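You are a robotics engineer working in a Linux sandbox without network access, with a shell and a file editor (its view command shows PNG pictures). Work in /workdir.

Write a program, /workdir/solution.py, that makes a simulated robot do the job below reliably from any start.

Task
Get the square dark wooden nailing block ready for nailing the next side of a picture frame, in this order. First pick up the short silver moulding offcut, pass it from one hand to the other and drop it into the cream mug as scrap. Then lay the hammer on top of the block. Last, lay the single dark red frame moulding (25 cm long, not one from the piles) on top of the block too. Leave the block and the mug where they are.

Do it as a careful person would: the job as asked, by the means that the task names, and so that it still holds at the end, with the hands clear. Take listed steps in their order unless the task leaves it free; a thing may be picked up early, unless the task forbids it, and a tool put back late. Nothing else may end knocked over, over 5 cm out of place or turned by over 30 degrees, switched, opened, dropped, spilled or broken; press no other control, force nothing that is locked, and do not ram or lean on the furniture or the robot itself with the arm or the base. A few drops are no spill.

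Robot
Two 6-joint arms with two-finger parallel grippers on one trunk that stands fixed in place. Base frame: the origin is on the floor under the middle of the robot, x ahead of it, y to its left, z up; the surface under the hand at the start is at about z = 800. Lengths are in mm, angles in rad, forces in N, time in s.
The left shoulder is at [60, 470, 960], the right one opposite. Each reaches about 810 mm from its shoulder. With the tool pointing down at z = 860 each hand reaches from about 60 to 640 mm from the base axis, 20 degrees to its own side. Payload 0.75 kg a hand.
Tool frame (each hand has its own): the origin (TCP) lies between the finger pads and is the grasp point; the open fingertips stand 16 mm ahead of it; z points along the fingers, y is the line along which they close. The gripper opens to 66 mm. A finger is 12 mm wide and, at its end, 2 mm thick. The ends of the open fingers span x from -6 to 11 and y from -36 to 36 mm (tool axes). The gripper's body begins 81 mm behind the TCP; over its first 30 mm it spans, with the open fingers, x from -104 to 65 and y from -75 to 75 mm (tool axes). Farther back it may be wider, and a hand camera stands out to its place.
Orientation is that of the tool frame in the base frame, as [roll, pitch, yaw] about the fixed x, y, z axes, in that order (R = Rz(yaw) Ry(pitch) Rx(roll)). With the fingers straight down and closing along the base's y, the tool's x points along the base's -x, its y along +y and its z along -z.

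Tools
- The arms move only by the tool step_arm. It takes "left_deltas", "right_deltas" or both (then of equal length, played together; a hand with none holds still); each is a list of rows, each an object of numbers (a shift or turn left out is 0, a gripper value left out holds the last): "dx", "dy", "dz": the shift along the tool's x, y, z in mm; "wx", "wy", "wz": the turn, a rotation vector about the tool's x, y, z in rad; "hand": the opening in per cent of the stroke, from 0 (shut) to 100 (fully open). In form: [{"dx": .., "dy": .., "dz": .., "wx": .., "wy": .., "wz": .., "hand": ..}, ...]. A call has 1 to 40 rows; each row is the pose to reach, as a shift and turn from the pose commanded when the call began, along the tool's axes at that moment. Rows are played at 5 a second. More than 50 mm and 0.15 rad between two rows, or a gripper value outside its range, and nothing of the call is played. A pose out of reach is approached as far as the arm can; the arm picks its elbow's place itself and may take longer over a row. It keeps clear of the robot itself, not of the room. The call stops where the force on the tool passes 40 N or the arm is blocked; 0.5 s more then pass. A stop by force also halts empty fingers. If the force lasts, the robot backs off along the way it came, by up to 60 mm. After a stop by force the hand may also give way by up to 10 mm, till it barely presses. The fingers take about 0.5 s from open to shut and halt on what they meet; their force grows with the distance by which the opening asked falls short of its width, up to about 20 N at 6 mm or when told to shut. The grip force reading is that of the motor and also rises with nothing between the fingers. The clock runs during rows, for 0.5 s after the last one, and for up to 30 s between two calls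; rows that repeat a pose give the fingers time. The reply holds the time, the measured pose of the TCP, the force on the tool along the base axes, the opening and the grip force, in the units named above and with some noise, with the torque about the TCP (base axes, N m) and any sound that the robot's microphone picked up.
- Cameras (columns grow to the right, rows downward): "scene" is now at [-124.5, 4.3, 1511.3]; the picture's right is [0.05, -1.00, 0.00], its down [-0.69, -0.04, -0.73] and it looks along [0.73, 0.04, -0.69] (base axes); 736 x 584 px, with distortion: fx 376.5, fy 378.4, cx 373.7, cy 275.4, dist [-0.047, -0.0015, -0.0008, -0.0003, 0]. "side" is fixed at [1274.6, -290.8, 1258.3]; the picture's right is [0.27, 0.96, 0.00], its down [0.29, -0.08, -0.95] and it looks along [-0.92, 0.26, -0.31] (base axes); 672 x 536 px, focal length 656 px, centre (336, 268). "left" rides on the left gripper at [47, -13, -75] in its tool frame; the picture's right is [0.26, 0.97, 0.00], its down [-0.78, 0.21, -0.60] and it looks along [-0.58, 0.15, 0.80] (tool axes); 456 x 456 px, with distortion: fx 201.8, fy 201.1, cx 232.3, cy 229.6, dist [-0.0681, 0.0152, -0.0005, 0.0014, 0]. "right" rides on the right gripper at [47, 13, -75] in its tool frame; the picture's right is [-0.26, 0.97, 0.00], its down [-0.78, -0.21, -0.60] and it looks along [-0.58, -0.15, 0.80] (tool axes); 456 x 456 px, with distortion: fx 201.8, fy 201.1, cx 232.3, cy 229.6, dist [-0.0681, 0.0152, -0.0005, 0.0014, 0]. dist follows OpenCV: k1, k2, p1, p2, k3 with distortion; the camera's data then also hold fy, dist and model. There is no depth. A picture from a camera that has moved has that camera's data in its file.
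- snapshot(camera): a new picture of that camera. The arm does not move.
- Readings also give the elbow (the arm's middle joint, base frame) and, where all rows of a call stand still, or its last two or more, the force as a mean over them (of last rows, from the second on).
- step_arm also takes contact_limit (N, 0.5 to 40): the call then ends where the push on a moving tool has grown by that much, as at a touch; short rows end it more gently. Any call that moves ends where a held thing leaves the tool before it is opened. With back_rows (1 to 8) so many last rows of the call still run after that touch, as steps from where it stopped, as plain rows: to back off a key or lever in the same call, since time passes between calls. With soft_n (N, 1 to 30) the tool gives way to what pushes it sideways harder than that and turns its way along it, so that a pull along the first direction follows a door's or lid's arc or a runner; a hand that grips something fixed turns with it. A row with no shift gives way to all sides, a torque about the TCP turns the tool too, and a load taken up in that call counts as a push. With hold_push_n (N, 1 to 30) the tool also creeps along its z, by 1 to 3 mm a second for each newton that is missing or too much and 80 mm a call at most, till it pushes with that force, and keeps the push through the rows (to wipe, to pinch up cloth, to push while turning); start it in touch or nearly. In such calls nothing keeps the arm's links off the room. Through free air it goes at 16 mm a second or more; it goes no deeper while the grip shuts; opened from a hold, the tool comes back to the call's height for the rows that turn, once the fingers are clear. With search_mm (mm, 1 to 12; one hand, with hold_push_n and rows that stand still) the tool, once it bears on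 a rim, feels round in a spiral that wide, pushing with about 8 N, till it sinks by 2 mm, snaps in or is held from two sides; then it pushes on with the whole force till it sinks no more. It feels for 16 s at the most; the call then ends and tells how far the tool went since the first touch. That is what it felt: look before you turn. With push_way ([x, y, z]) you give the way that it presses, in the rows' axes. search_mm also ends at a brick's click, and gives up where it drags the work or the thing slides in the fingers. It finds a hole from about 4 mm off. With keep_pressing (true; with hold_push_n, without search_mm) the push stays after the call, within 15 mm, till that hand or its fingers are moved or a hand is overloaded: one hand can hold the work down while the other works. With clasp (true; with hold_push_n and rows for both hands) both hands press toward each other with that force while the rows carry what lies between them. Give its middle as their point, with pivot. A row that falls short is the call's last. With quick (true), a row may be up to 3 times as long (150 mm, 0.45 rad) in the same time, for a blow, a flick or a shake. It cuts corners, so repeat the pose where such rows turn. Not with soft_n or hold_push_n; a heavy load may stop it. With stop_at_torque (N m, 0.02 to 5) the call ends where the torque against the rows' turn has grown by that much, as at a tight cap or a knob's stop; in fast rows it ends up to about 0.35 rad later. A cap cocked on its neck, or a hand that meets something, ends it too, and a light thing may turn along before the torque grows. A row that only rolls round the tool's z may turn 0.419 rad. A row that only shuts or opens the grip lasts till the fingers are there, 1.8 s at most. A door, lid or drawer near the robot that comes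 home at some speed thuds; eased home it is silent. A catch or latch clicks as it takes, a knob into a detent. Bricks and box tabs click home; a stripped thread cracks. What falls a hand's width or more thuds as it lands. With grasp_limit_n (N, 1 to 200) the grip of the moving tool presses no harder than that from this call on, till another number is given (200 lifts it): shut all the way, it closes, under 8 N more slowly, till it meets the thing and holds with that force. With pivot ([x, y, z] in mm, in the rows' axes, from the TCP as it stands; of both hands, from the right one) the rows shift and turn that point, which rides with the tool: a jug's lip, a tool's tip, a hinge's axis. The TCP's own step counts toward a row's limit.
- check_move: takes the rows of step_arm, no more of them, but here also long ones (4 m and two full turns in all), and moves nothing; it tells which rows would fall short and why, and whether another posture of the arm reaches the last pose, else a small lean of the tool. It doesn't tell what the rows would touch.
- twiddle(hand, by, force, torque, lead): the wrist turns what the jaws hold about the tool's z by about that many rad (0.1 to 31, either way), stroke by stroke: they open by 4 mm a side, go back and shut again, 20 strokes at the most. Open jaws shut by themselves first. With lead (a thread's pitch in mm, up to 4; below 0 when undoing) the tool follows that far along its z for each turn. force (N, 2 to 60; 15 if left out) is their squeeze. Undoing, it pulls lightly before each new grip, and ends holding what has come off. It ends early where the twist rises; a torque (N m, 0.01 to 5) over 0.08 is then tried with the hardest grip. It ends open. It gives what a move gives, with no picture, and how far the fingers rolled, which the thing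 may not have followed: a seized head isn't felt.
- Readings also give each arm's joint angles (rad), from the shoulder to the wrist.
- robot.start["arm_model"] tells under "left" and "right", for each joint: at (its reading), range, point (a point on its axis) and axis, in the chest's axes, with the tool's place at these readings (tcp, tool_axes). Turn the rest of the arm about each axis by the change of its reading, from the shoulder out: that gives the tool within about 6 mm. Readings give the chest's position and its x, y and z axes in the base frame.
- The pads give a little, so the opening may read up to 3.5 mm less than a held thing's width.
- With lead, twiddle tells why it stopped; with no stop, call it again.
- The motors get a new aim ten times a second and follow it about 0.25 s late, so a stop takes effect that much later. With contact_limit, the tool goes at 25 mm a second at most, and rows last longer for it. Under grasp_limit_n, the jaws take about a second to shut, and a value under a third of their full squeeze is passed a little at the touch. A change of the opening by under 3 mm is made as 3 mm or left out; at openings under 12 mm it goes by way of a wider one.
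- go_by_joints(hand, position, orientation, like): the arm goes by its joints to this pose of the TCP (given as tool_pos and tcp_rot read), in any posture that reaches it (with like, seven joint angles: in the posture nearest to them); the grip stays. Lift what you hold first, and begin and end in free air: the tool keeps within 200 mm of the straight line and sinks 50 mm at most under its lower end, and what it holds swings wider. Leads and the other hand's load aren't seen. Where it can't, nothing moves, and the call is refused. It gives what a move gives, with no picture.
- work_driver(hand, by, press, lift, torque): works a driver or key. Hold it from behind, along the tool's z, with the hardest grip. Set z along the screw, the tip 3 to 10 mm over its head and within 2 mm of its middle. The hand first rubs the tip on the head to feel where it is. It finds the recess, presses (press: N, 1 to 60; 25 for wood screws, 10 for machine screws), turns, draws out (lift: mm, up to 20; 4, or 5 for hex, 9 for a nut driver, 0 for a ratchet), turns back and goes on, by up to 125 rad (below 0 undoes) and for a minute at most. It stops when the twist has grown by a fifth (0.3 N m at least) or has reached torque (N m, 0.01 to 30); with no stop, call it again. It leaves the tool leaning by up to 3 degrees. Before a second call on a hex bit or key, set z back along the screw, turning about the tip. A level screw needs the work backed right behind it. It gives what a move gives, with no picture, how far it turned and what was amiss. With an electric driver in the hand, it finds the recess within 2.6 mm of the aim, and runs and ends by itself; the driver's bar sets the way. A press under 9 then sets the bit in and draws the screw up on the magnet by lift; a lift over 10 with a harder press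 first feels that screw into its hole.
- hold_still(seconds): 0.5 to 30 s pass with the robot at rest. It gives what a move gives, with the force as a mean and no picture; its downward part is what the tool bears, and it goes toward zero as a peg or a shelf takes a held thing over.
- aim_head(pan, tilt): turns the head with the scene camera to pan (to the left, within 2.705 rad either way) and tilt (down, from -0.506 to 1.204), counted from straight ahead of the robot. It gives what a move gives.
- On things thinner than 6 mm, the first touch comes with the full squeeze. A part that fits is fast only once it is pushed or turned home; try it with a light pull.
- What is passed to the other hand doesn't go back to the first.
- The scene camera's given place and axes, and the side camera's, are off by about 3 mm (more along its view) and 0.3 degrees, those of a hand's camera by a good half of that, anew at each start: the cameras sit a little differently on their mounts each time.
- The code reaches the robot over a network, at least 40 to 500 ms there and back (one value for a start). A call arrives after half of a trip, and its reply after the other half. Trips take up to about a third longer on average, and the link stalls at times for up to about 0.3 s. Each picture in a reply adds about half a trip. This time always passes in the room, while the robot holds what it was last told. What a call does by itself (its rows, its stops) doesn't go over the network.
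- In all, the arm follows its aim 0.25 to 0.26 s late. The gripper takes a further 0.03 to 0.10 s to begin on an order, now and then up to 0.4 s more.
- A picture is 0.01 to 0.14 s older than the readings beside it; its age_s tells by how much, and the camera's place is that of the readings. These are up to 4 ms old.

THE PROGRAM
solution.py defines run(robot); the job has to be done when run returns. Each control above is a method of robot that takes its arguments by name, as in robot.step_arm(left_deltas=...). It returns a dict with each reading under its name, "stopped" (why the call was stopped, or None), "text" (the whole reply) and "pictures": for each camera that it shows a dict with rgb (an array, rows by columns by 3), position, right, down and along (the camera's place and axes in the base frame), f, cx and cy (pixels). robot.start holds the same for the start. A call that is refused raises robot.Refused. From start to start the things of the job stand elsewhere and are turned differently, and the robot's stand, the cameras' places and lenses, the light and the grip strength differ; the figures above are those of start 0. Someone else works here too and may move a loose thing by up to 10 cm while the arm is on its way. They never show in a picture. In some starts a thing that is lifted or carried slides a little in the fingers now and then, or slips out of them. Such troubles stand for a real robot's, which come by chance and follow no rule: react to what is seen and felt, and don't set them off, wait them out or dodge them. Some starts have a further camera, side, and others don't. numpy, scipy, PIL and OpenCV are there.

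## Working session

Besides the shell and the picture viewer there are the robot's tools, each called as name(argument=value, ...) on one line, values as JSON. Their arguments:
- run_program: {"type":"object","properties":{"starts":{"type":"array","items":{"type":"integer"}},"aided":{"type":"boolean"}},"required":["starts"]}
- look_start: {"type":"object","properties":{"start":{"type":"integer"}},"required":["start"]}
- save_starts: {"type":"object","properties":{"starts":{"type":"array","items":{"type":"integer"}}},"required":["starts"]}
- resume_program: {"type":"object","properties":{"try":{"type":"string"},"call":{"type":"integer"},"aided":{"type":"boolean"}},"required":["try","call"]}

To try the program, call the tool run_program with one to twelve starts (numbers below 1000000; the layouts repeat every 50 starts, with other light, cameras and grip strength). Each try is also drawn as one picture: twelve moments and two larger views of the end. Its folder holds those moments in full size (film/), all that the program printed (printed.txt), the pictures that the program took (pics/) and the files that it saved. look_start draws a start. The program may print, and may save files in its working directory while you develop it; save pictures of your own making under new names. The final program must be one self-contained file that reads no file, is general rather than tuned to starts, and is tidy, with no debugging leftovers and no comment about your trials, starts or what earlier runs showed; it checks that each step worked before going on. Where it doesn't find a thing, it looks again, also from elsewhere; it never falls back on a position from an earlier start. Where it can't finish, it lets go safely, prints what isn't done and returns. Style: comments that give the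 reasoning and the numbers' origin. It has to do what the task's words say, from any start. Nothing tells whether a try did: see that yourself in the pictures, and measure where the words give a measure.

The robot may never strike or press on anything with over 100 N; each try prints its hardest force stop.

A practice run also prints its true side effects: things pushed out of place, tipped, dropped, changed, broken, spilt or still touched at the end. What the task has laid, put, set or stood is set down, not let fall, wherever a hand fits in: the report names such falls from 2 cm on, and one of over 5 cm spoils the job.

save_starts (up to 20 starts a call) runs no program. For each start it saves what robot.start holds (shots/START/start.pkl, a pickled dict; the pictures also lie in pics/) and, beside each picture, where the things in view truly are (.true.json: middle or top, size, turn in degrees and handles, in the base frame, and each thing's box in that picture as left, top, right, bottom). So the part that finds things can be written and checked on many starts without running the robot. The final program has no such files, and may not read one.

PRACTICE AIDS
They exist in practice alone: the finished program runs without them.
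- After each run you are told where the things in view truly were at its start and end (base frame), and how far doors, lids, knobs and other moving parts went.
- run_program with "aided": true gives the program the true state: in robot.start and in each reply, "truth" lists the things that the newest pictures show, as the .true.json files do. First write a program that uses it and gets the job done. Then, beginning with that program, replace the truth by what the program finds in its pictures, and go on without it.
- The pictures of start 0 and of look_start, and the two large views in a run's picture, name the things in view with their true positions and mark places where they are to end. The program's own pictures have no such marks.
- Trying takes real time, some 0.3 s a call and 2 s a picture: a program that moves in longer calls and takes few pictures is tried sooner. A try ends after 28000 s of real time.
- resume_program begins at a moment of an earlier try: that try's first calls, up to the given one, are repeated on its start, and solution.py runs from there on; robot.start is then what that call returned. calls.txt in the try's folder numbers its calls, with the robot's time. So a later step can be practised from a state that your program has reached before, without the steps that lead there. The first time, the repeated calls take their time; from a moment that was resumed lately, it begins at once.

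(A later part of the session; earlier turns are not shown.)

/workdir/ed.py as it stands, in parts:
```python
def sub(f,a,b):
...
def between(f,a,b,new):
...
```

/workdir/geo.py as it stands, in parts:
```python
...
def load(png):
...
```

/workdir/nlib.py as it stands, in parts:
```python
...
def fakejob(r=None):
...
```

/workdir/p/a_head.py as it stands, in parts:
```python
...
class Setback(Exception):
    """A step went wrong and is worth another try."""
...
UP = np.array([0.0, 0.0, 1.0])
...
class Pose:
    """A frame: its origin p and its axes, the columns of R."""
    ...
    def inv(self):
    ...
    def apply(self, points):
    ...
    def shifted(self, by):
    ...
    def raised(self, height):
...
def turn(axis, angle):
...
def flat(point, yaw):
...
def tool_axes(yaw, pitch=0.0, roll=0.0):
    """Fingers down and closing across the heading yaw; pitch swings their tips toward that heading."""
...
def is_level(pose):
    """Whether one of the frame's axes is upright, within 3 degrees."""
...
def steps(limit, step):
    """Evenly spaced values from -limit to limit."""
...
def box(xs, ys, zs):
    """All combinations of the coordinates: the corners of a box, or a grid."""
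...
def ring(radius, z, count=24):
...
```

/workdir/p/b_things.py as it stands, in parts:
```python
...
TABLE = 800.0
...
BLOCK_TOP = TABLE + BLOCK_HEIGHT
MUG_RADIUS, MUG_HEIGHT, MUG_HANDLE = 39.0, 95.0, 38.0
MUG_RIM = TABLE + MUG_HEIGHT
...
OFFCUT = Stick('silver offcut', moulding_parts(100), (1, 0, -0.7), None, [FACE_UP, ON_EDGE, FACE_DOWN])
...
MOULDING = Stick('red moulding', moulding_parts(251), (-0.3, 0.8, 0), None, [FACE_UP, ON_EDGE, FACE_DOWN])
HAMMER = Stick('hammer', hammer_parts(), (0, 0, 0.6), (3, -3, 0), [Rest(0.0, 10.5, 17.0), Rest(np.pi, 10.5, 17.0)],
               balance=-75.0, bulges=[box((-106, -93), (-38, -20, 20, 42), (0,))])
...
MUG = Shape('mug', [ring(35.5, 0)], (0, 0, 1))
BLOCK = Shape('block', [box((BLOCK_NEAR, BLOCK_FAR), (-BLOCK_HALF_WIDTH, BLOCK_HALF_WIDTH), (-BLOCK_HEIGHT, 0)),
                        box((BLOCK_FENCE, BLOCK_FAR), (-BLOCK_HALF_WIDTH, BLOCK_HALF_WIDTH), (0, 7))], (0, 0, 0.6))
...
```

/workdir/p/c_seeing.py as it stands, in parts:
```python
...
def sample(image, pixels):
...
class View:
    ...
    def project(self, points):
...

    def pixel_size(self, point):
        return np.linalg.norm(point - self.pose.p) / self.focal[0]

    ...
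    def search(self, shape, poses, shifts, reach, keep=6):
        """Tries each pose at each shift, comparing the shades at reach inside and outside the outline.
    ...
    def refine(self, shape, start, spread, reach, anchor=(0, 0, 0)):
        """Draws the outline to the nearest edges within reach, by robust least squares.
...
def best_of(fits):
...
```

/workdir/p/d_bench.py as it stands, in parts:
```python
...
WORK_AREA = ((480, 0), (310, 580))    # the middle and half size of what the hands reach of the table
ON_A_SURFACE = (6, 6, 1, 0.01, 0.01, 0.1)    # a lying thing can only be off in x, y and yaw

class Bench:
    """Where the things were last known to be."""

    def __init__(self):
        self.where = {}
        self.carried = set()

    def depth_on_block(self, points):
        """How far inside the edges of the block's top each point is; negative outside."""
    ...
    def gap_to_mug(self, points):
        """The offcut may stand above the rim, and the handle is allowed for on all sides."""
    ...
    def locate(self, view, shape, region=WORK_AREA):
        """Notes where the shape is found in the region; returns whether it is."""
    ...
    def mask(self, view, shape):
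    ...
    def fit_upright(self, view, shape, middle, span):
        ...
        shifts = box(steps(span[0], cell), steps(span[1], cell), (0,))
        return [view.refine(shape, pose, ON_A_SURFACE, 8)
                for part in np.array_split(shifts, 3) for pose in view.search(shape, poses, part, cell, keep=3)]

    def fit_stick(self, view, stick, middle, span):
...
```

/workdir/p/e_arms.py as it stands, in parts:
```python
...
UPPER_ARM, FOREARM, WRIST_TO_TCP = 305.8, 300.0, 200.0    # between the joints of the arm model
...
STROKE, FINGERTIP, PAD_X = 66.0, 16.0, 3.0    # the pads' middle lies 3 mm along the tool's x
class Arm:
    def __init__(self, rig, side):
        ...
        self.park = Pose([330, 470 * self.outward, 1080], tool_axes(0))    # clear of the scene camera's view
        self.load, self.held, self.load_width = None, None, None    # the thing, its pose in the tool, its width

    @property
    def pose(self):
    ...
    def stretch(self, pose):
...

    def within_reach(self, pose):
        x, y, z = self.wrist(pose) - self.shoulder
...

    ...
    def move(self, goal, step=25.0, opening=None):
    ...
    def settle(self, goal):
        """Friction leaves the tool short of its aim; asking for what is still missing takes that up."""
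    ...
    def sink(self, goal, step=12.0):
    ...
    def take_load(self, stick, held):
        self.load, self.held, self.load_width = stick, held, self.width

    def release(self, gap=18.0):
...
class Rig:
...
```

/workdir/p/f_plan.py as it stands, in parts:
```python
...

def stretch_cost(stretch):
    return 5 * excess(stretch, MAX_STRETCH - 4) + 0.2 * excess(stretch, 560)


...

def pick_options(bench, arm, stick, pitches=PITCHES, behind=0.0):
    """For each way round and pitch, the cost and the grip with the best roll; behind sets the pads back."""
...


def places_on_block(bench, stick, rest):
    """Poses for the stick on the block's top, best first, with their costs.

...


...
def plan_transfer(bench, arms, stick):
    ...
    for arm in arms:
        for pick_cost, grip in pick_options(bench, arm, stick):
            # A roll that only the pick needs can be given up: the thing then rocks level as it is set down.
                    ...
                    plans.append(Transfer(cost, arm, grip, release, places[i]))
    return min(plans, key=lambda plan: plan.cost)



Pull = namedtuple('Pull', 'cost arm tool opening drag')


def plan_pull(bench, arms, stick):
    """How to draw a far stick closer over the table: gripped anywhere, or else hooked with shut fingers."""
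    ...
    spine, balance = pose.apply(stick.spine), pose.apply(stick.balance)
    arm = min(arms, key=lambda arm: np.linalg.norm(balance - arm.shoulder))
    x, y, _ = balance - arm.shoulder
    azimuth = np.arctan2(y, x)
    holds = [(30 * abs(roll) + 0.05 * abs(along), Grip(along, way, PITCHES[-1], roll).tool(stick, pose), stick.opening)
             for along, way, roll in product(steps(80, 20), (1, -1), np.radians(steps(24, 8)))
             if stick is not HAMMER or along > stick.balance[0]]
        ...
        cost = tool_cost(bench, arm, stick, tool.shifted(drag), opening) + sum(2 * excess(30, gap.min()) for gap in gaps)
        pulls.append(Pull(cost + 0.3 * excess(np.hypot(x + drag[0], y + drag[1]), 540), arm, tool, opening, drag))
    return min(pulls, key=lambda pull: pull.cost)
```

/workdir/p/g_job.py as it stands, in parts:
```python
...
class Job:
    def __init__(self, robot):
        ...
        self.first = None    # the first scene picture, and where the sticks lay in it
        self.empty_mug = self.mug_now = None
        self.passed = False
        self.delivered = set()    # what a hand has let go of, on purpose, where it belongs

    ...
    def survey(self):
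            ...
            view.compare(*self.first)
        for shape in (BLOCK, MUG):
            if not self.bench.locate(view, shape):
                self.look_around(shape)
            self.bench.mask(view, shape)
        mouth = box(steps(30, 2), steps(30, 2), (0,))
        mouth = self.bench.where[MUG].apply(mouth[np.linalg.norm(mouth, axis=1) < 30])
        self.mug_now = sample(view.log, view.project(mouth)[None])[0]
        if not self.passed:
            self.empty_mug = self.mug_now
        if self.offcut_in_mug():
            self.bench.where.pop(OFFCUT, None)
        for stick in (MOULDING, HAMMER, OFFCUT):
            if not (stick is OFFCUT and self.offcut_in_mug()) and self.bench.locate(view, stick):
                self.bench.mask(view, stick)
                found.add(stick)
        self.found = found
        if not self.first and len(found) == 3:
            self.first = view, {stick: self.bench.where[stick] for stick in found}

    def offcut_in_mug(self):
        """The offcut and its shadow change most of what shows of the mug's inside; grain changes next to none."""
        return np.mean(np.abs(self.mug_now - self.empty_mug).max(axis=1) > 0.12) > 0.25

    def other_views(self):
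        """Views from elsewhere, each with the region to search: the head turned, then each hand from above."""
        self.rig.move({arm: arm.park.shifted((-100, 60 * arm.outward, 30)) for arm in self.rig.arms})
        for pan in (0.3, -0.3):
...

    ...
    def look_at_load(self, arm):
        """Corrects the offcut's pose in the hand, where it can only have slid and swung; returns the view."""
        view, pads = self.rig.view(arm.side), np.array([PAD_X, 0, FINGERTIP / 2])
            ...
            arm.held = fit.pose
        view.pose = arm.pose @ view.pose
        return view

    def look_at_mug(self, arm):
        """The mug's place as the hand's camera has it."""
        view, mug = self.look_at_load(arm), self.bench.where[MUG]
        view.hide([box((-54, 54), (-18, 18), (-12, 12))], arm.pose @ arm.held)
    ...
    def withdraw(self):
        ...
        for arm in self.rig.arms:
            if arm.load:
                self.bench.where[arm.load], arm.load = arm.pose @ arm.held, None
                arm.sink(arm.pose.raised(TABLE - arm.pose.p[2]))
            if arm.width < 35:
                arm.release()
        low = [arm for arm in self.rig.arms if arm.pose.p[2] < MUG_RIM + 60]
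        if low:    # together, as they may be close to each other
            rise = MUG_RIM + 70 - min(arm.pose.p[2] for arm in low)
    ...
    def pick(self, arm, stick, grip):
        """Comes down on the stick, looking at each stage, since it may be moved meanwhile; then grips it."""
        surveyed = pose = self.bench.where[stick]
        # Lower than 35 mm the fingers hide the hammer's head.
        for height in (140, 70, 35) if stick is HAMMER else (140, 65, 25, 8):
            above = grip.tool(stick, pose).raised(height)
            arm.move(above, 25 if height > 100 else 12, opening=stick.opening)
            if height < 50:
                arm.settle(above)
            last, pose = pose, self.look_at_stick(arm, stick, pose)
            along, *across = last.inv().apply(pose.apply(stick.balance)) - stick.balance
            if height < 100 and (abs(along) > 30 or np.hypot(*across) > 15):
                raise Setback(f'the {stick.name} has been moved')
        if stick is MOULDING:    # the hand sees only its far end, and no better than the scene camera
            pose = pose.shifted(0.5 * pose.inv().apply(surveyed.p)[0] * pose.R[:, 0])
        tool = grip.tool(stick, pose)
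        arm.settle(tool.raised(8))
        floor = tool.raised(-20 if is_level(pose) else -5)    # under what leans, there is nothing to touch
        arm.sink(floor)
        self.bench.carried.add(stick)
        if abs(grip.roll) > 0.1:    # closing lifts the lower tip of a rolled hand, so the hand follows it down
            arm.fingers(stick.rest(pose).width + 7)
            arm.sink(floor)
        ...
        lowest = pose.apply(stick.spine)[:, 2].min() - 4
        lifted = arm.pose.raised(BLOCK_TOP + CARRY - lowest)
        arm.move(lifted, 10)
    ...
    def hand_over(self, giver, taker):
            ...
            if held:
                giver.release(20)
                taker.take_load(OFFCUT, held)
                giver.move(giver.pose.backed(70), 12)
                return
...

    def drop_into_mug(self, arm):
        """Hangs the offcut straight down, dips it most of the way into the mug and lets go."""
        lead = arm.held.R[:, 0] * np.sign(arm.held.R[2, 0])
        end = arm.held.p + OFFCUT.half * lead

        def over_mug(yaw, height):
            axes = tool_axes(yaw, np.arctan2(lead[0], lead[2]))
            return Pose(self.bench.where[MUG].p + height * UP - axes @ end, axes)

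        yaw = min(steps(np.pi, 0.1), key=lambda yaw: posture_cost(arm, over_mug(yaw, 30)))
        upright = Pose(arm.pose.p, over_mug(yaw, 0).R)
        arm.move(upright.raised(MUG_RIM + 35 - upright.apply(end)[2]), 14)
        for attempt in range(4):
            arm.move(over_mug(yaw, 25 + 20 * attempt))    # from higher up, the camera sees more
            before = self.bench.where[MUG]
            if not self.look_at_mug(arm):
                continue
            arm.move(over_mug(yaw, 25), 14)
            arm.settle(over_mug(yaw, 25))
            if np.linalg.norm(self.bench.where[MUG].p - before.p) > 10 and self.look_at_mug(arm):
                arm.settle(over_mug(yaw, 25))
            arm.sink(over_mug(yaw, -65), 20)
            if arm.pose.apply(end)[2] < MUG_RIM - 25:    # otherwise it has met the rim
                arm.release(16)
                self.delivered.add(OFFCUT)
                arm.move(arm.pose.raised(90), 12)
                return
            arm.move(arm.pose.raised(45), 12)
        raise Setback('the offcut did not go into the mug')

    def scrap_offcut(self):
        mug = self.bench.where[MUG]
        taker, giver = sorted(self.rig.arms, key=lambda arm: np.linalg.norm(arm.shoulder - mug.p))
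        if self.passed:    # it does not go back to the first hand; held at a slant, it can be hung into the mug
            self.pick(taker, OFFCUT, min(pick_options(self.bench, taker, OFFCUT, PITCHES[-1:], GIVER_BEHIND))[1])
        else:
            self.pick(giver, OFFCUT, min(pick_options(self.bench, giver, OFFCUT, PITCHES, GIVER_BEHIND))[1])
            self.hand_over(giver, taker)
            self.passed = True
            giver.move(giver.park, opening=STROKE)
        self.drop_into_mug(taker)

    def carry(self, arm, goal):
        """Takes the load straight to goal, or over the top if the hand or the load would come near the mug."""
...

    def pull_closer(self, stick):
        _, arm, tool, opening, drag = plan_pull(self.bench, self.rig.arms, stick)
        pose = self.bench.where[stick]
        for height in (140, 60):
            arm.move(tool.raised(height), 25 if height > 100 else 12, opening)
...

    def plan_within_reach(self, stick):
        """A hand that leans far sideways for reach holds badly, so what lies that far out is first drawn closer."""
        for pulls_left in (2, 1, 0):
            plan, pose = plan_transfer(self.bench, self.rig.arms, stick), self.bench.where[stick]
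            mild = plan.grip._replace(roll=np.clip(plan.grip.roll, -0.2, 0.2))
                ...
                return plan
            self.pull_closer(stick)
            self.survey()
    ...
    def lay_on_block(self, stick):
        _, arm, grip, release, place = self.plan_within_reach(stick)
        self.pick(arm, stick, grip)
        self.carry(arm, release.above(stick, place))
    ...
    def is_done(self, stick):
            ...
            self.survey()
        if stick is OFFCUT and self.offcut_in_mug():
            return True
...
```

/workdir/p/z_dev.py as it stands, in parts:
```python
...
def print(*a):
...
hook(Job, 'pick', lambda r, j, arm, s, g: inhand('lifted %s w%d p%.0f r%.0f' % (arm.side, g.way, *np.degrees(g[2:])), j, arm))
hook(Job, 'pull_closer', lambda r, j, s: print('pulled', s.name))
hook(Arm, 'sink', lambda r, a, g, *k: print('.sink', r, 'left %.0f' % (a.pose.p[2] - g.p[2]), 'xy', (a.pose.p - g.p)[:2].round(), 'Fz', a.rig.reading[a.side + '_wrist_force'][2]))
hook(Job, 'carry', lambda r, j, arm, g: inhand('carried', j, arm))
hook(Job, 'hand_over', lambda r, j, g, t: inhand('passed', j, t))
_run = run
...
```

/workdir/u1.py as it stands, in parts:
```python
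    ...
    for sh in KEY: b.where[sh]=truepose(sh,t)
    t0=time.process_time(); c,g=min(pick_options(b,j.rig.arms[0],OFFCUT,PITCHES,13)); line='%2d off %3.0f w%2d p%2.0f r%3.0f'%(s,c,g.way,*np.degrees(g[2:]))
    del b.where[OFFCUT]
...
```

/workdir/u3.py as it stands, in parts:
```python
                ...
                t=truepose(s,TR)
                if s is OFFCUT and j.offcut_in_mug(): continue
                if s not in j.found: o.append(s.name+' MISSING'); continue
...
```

```bash
cd /workdir && python - <<'E'
from ed import *
f='p/c_seeing.py'
sub(f,'''    def pixel_size(self, point):''','''    def colours(self, points):
        return sample(self.log, self.project(points)[None])[0]

    def pixel_size(self, point):''')
f='p/d_bench.py'
sub(f,'''        self.carried = set()
''','''        self.carried = set()
        self.tried = []    # each grip tried so far, with the stick and the place where it lay
''')
sub(f,'''        return [view.refine(shape, pose, ON_A_SURFACE, 8)
                for part in np.array_split(shifts, 3) for pose in view.search(shape, poses, part, cell, keep=3)]
''','''        fits = [view.refine(shape, pose, ON_A_SURFACE, 8)
                for part in np.array_split(shifts, 6) for pose in view.search(shape, poses, part, cell, keep=3)]
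        return [fit for fit in fits if shape is BLOCK or is_cream(view, fit.pose)]

    def locate_across_mug(self, view):
        """Notes the offcut's place if it has come to lie across the mug's rim; returns whether it has."""
        shifts, mug = box(steps(24, 3), steps(24, 3), (0,)), self.where[MUG].p
        poses = [Pose(mug + rest.height * UP, turn('z', yaw) @ turn('x', rest.roll))
                 for rest in OFFCUT.rests for yaw in steps(np.pi, 0.15)]
        fit = best_of(view.refine(OFFCUT, pose, ON_A_SURFACE, 5) for pose in view.search(OFFCUT, poses, shifts, 3))
        across = fit.seen > 0.6 and fit.quality > 0.78    # the mug's own edges make up to 0.6
        if across:
            self.where[OFFCUT] = fit.pose
        return across
''')
sub(f,'''class Bench:
''','''def is_cream(view, mug):
    """Any dark spot fits the mouth's outline; the mug's rim is as bright as the table, and its mouth a plain shade of it."""
    rim, mouth = (np.median(view.colours(mug.apply(ring(radius, 0))), axis=0) for radius in (MUG_RADIUS - 1.5, 25))
    return rim[2] > np.percentile(view.log[..., 2], 70) - 0.2 and (mouth - rim).min() > -1.1 and np.ptp(mouth - rim) < 0.4


class Bench:
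''')
f='p/f_plan.py'
between(f,'''def pick_options(''','''def places_on_block''','''Pick = namedtuple('Pick', 'cost arm grip')


def pick_options(bench, arm, stick, pitches=PITCHES, behind=0.0):
    """For each way round and pitch, the pick with the best roll; behind sets the pads back."""
    pose = bench.where[stick]
    rolls = np.radians(steps(24 if stick is HAMMER else 16, 4))    # only the handle is round enough for more
    failed = [grip for thing, place, grip in bench.tried if thing is stick and np.linalg.norm(place - pose.p) < 10]
    for way, pitch in product((1, -1), pitches):
        # The more the fingers lean, the farther from the hammer's head they must close.
        along = stick.balance[0] - way * behind + (1 + 15 * pitch) * (stick is HAMMER)
        grips = [Grip(along, way, pitch, roll) for roll in rolls]
        cost, grip = min((grip.cost() + tool_cost(bench, arm, stick, grip.tool(stick, pose), stick.opening), grip)
                         for grip in grips)
        # What has left the stick lying where it was would likely do so again.
        yield Pick(cost + sum(12 for old in failed if old.way == way and abs(old.pitch - pitch) < 0.1), arm, grip)


''')
sub(f,"for pick_cost, grip in pick_options(bench, arm, stick):","for pick_cost, _, grip in pick_options(bench, arm, stick):")
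sub(f,'''    return min(plans, key=lambda plan: plan.cost)


''','''    return cheapest(plans)

''')
sub(f,"    return min(pulls, key=lambda pull: pull.cost)","    return cheapest(pulls)\n")
sub(f,'''def stretch_cost(stretch):''','''def cheapest(plans):
    return min(plans, key=lambda plan: plan.cost)


def stretch_cost(stretch):''')
f='p/e_arms.py'
sub(f,'''        self.load, self.held, self.load_width = None, None, None    # the thing, its pose in the tool, its width
''','''        self.load, self.held, self.load_width = None, None, None    # the thing, its pose in the tool, its width
        self.origin = None    # the tool's pose over the free table that the load came from
''')
sub(f,'''        self.load, self.held, self.load_width = stick, held, self.width
''','''        self.load, self.held, self.load_width, self.origin = stick, held, self.width, self.pose
''')
f='p/g_job.py'
sub(f,'''        self.empty_mug = self.mug_now = None
        self.passed = False
''','''        self.empty_mug = None    # the colours of its inside
        self.passed = self.scrapped = False
''')
between(f,'''        for shape in (BLOCK, MUG):
            if not self.bench.locate''','''    def other_views''','''        for shape in (BLOCK, MUG):
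            if not self.bench.locate(view, shape):
                self.look_around(shape)
            if shape is MUG and self.passed and self.bench.locate_across_mug(view):
                found.add(OFFCUT)
            self.bench.mask(view, shape)
        self.scrapped = self.mug_has_changed(view) and OFFCUT not in found
        if self.scrapped:
            self.bench.where.pop(OFFCUT, None)
        for stick in (MOULDING, HAMMER) if self.scrapped or OFFCUT in found else (MOULDING, HAMMER, OFFCUT):
            if self.bench.locate(view, stick):
                self.bench.mask(view, stick)
                found.add(stick)
        self.found = found
        if not self.first and len(found) == 3:
            self.first = view, {stick: self.bench.where[stick] for stick in found}

    def mug_has_changed(self, view):
        """The offcut and its shadow change most of what shows of the mug's inside; grain changes next to none."""
        mouth = box(steps(30, 2), steps(30, 2), (0,))
        inside = view.colours(self.bench.where[MUG].apply(mouth[np.linalg.norm(mouth, axis=1) < 30]))
        if not self.passed:
            self.empty_mug = inside
        return np.mean(np.abs(inside - self.empty_mug).max(axis=1) > 0.12) > 0.25

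''')
sub(f,"if stick is OFFCUT and self.offcut_in_mug():","if stick is OFFCUT and self.scrapped:")
sub(f,'''only have slid and swung; returns the view."""''','''only have slid and swung."""''')
sub(f,'''        view.pose = arm.pose @ view.pose
        return view
''','')
sub(f,'''"""The mug's place as the hand's camera has it."""
        view, mug = self.look_at_load(arm), self.bench.where[MUG]''','''"""Notes the mug's place as the hand's camera has it; returns whether it shows."""
        view, mug = self.rig.view(arm.side), self.bench.where[MUG]''')
between(f,'''            if arm.load:
                self.bench.where[arm.load], arm.load''','''            if arm.width < 35:''','''            if arm.load:
                beneath = (arm.pose @ arm.held).apply(arm.load.spine) * (1, 1, 0) + TABLE * UP
                if self.bench.gap_to_mug(beneath).min() < 20:
                    self.carry(arm, Pose([*arm.origin.p[:2], arm.pose.p[2]], arm.origin.R))
                arm.sink(arm.pose.raised(TABLE - arm.pose.p[2]))
                self.bench.where[arm.load] = arm.pose @ arm.held
''')
between(f,'''        surveyed = pose = self.bench.where[stick]
        # Lower''','''        arm.sink(floor)
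        self.bench.carried''','''        pose = self.bench.where[stick]
        arm.check_reach(grip.tool(stick, pose))
        self.bench.tried.append((stick, pose.p, grip))
        # Lower than 35 mm the fingers hide the hammer's head.
        for height in (140, 70, 35) if stick is HAMMER else (140, 65, 25, 8):
            first, above = height > 100, grip.tool(stick, pose).raised(height)
            arm.move(above, 25 if first else 12, opening=stick.opening)
            if height < 50:
                arm.settle(above)
            last, pose = pose, self.look_at_stick(arm, stick, pose)
            along, across, _ = last.inv().apply(pose.apply(stick.balance)) - stick.balance
            if abs(along) > 40 or abs(across) > (30 if first else 15):    # more than the hand's error explains
                raise Setback(f'the {stick.name} has been moved')
            if stick is MOULDING:    # the hand sees only its far end, ever more aslant, so the survey is as good
                pose = pose.shifted(-(0.5 if first else 1) * along * last.R[:, 0])
        tool = grip.tool(stick, pose)
        arm.settle(tool.raised(8))
        # Under what leans or lies across the mug, there is nothing to touch.
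        floor = tool.raised(-20 if is_level(pose) and pose.p[2] < MUG_RIM else -5)
''')
sub(f,'''            along, across, _ = last.inv().apply(pose.apply(stick.balance)) - stick.balance
''','''            along, across, _ = flat(last.apply(stick.balance), last.yaw).inv().apply(pose.apply(stick.balance))
''')
sub(f,"lifted = arm.pose.raised(BLOCK_TOP + CARRY - lowest)","lifted = arm.pose.raised(max(BLOCK_TOP + CARRY - lowest, 30))")
between(f,'''    def drop_into_mug(self, arm):''','''    def carry(self, arm, goal):''','''    def drop_into_mug(self, arm):
        """Hangs the offcut straight down, dips it most of the way into the mug and lets go."""
        def over_mug(yaw, height):
            lead = arm.held.R[:, 0] * np.sign(arm.held.R[2, 0])
            axes = tool_axes(yaw, np.arctan2(lead[0], lead[2]))
            # The mitre's tip goes in first, so the aim is shifted a little toward it.
            return Pose(self.bench.where[MUG].p + height * UP - axes @ (arm.held.apply([0, -3, 0]) + OFFCUT.half * lead), axes)

        for attempt in range(3):
            self.look_at_load(arm)    # away from the mug, against whose inside it hardly shows
            yaw = min(steps(np.pi, 0.1), key=lambda yaw: posture_cost(arm, over_mug(yaw, 30)))
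            aside = Pose([*arm.pose.p[:2], over_mug(yaw, 35).p[2]], over_mug(yaw, 35).R)
            arm.move(aside, 14)
            arm.move(over_mug(yaw, 25 + 30 * attempt))    # from higher up, the camera sees more
            before = self.bench.where[MUG]
            if self.look_at_mug(arm):
                arm.move(over_mug(yaw, 25), 14)
                arm.settle(over_mug(yaw, 25))
                if np.linalg.norm(self.bench.where[MUG].p - before.p) > 10 and self.look_at_mug(arm):
                    arm.settle(over_mug(yaw, 25))
                arm.sink(over_mug(yaw, -65), 20)
                if arm.pose.p[2] < over_mug(yaw, -40).p[2]:    # otherwise it has met the rim
                    arm.release(16)
                    self.delivered.add(OFFCUT)
                    arm.move(arm.pose.raised(90), 12)
                    return
                arm.move(over_mug(yaw, 45), 12)
            arm.move(aside)
        raise Setback('the offcut did not go into the mug')

    def scrap_offcut(self):
        mug = self.bench.where[MUG]
        taker, giver = sorted(self.rig.arms, key=lambda arm: np.linalg.norm(arm.shoulder - mug.p))
        # It does not go back to the first hand. Picked up again at a slant, it can still be hung into the mug.
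        arm, pitches = (taker, PITCHES[-3:]) if self.passed else (giver, PITCHES)
        plan = self.plan_within_reach(OFFCUT, lambda: cheapest(pick_options(self.bench, arm, OFFCUT, pitches, GIVER_BEHIND)))
        self.pick(arm, OFFCUT, plan.grip)
        if not self.passed:
            self.hand_over(giver, taker)
            giver.move(giver.park, opening=STROKE)
        self.drop_into_mug(taker)

''')
sub(f,'''                giver.release(20)
''','''                giver.release(20)
                self.passed = True
''')
sub(f,'''    def pull_closer(self, stick):
        _, arm, tool, opening, drag = plan_pull(self.bench, self.rig.arms, stick)
        pose = self.bench.where[stick]
''','''    def pull_closer(self, arm, stick):
        _, tool, opening, drag = plan_pull(self.bench, arm, stick)
        arm.check_reach(tool)
        pose = self.bench.where[stick]
''')
sub(f,"def plan_within_reach(self, stick):","def plan_within_reach(self, stick, planner):")
sub(f,"plan, pose = plan_transfer(self.bench, self.rig.arms, stick), self.bench.where[stick]","plan, pose = planner(), self.bench.where[stick]")
sub(f,"self.pull_closer(stick)","self.pull_closer(plan.arm, stick)")
sub(f,"= self.plan_within_reach(stick)\n","= self.plan_within_reach(stick, lambda: plan_transfer(self.bench, self.rig.arms, stick))\n")
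f='p/f_plan.py'
sub(f,"'cost arm tool opening drag'","'cost tool opening drag'")
sub(f,"def plan_pull(bench, arms, stick):","def plan_pull(bench, arm, stick):")
sub(f,"    arm = min(arms, key=lambda arm: np.linalg.norm(balance - arm.shoulder))\n","")
sub(f,"540), arm, tool, opening, drag))","540), tool, opening, drag))")
sub(f,"product(steps(80, 20), (1, -1)","product(steps(stick.half - 35, 20), (1, -1)")
f='p/e_arms.py'
sub(f,'''    def within_reach(self, pose):''','''    def check_reach(self, pose):
        if self.stretch(pose) > UPPER_ARM + FOREARM:
            raise Setback(f'the {self.side} hand does not reach that far')

    def within_reach(self, pose):''')
f='p/z_dev.py'
sub(f,"j.offcut_in_mug()","j.scrapped")
sub(f,"lambda r, j, s: print('pulled', s.name)","lambda r, j, a, s: print('pulled', s.name)")
sub(f,"hook(Job, 'hand_over', lambda r, j, g, t: inhand('passed', j, t))","hook(Job, 'look_at_load', lambda r, j, a: print('.load', a.held.apply([50 * np.sign(a.held.R[2, 0]), 0, 0]).round(), *LASTFIT))")
sub('u3.py',"j.offcut_in_mug()","j.scrapped")
sub('u1.py',"c,g=min(pick_options(","c,_,g=cheapest(pick_options(")
E
cat > u12.py <<'E'
from u9 import *
bad=0
for name,r,TR in cases():
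    j=fakejob(r); v=j.rig.view('scene'); t=truepose(MUG,TR); j.bench.where[BLOCK]=truepose(BLOCK,TR); j.bench.mask(v,BLOCK)
    F=[f for f in j.bench.fit_upright(v,MUG,*WORK_AREA) if f.quality>.75 and f.seen>.4]
    tr=[f.score for f in F if np.linalg.norm(f.pose.p-t.p)<20]; fa=[(round(f.score,2),f.pose.p.round()) for f in F if np.linalg.norm(f.pose.p-t.p)>=20]
    if not tr or fa and max(tr)-max(x[0] for x in fa)<.15: print(name,np.round(tr,2),sorted(fa,key=lambda x:-x[0])[:2])
E
python u12.py; python build.py z_dev
```

```text
2 [1.24] [(np.float64(1.1), array([ 459., -181.,  895.]))]
3 [1.08] [(np.float64(0.96), array([ 302., -181.,  895.]))]
19 [1.22] [(np.float64(1.14), array([ 522., -212.,  895.]))]
37 [] []
84 [1.25] [(np.float64(1.1), array([465., 344., 895.])), (np.float64(0.85), array([ 432., -203.,  895.]))]
87 [] []
010_start2:3 [1.23] [(np.float64(1.09), array([ 462., -180.,  895.]))]
```

```bash
cd /workdir && ls && wc -l p/*.py
```

```text
build.py
calls.py
crop.py
data.py
ed.py
fr.py
geo.py
gf.py
lg.py
mont.py
nlib.py
old
p
pics
pr.py
runs
sh.py
shots
solution.py
src
start0
t1.py
t10.py
t11.py
t12.py
t13.py
t14.py
t15.py
t2.py
t3.py
t4.py
t5.py
t6.py
t7.py
t8.py
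t9.py
tab.py
tplan.py
tr.py
u1.py
u10.py
u11.py
u12.py
u2.py
u3.py
u4.py
u5.py
u6.py
u7.py
u8.py
u9.py
v
vlib.py
  115 p/a_head.py
   87 p/b_things.py
  197 p/c_seeing.py
  152 p/d_bench.py
  210 p/e_arms.py
  155 p/f_plan.py
  390 p/g_job.py
   72 p/z_dev.py
 1378 total
```

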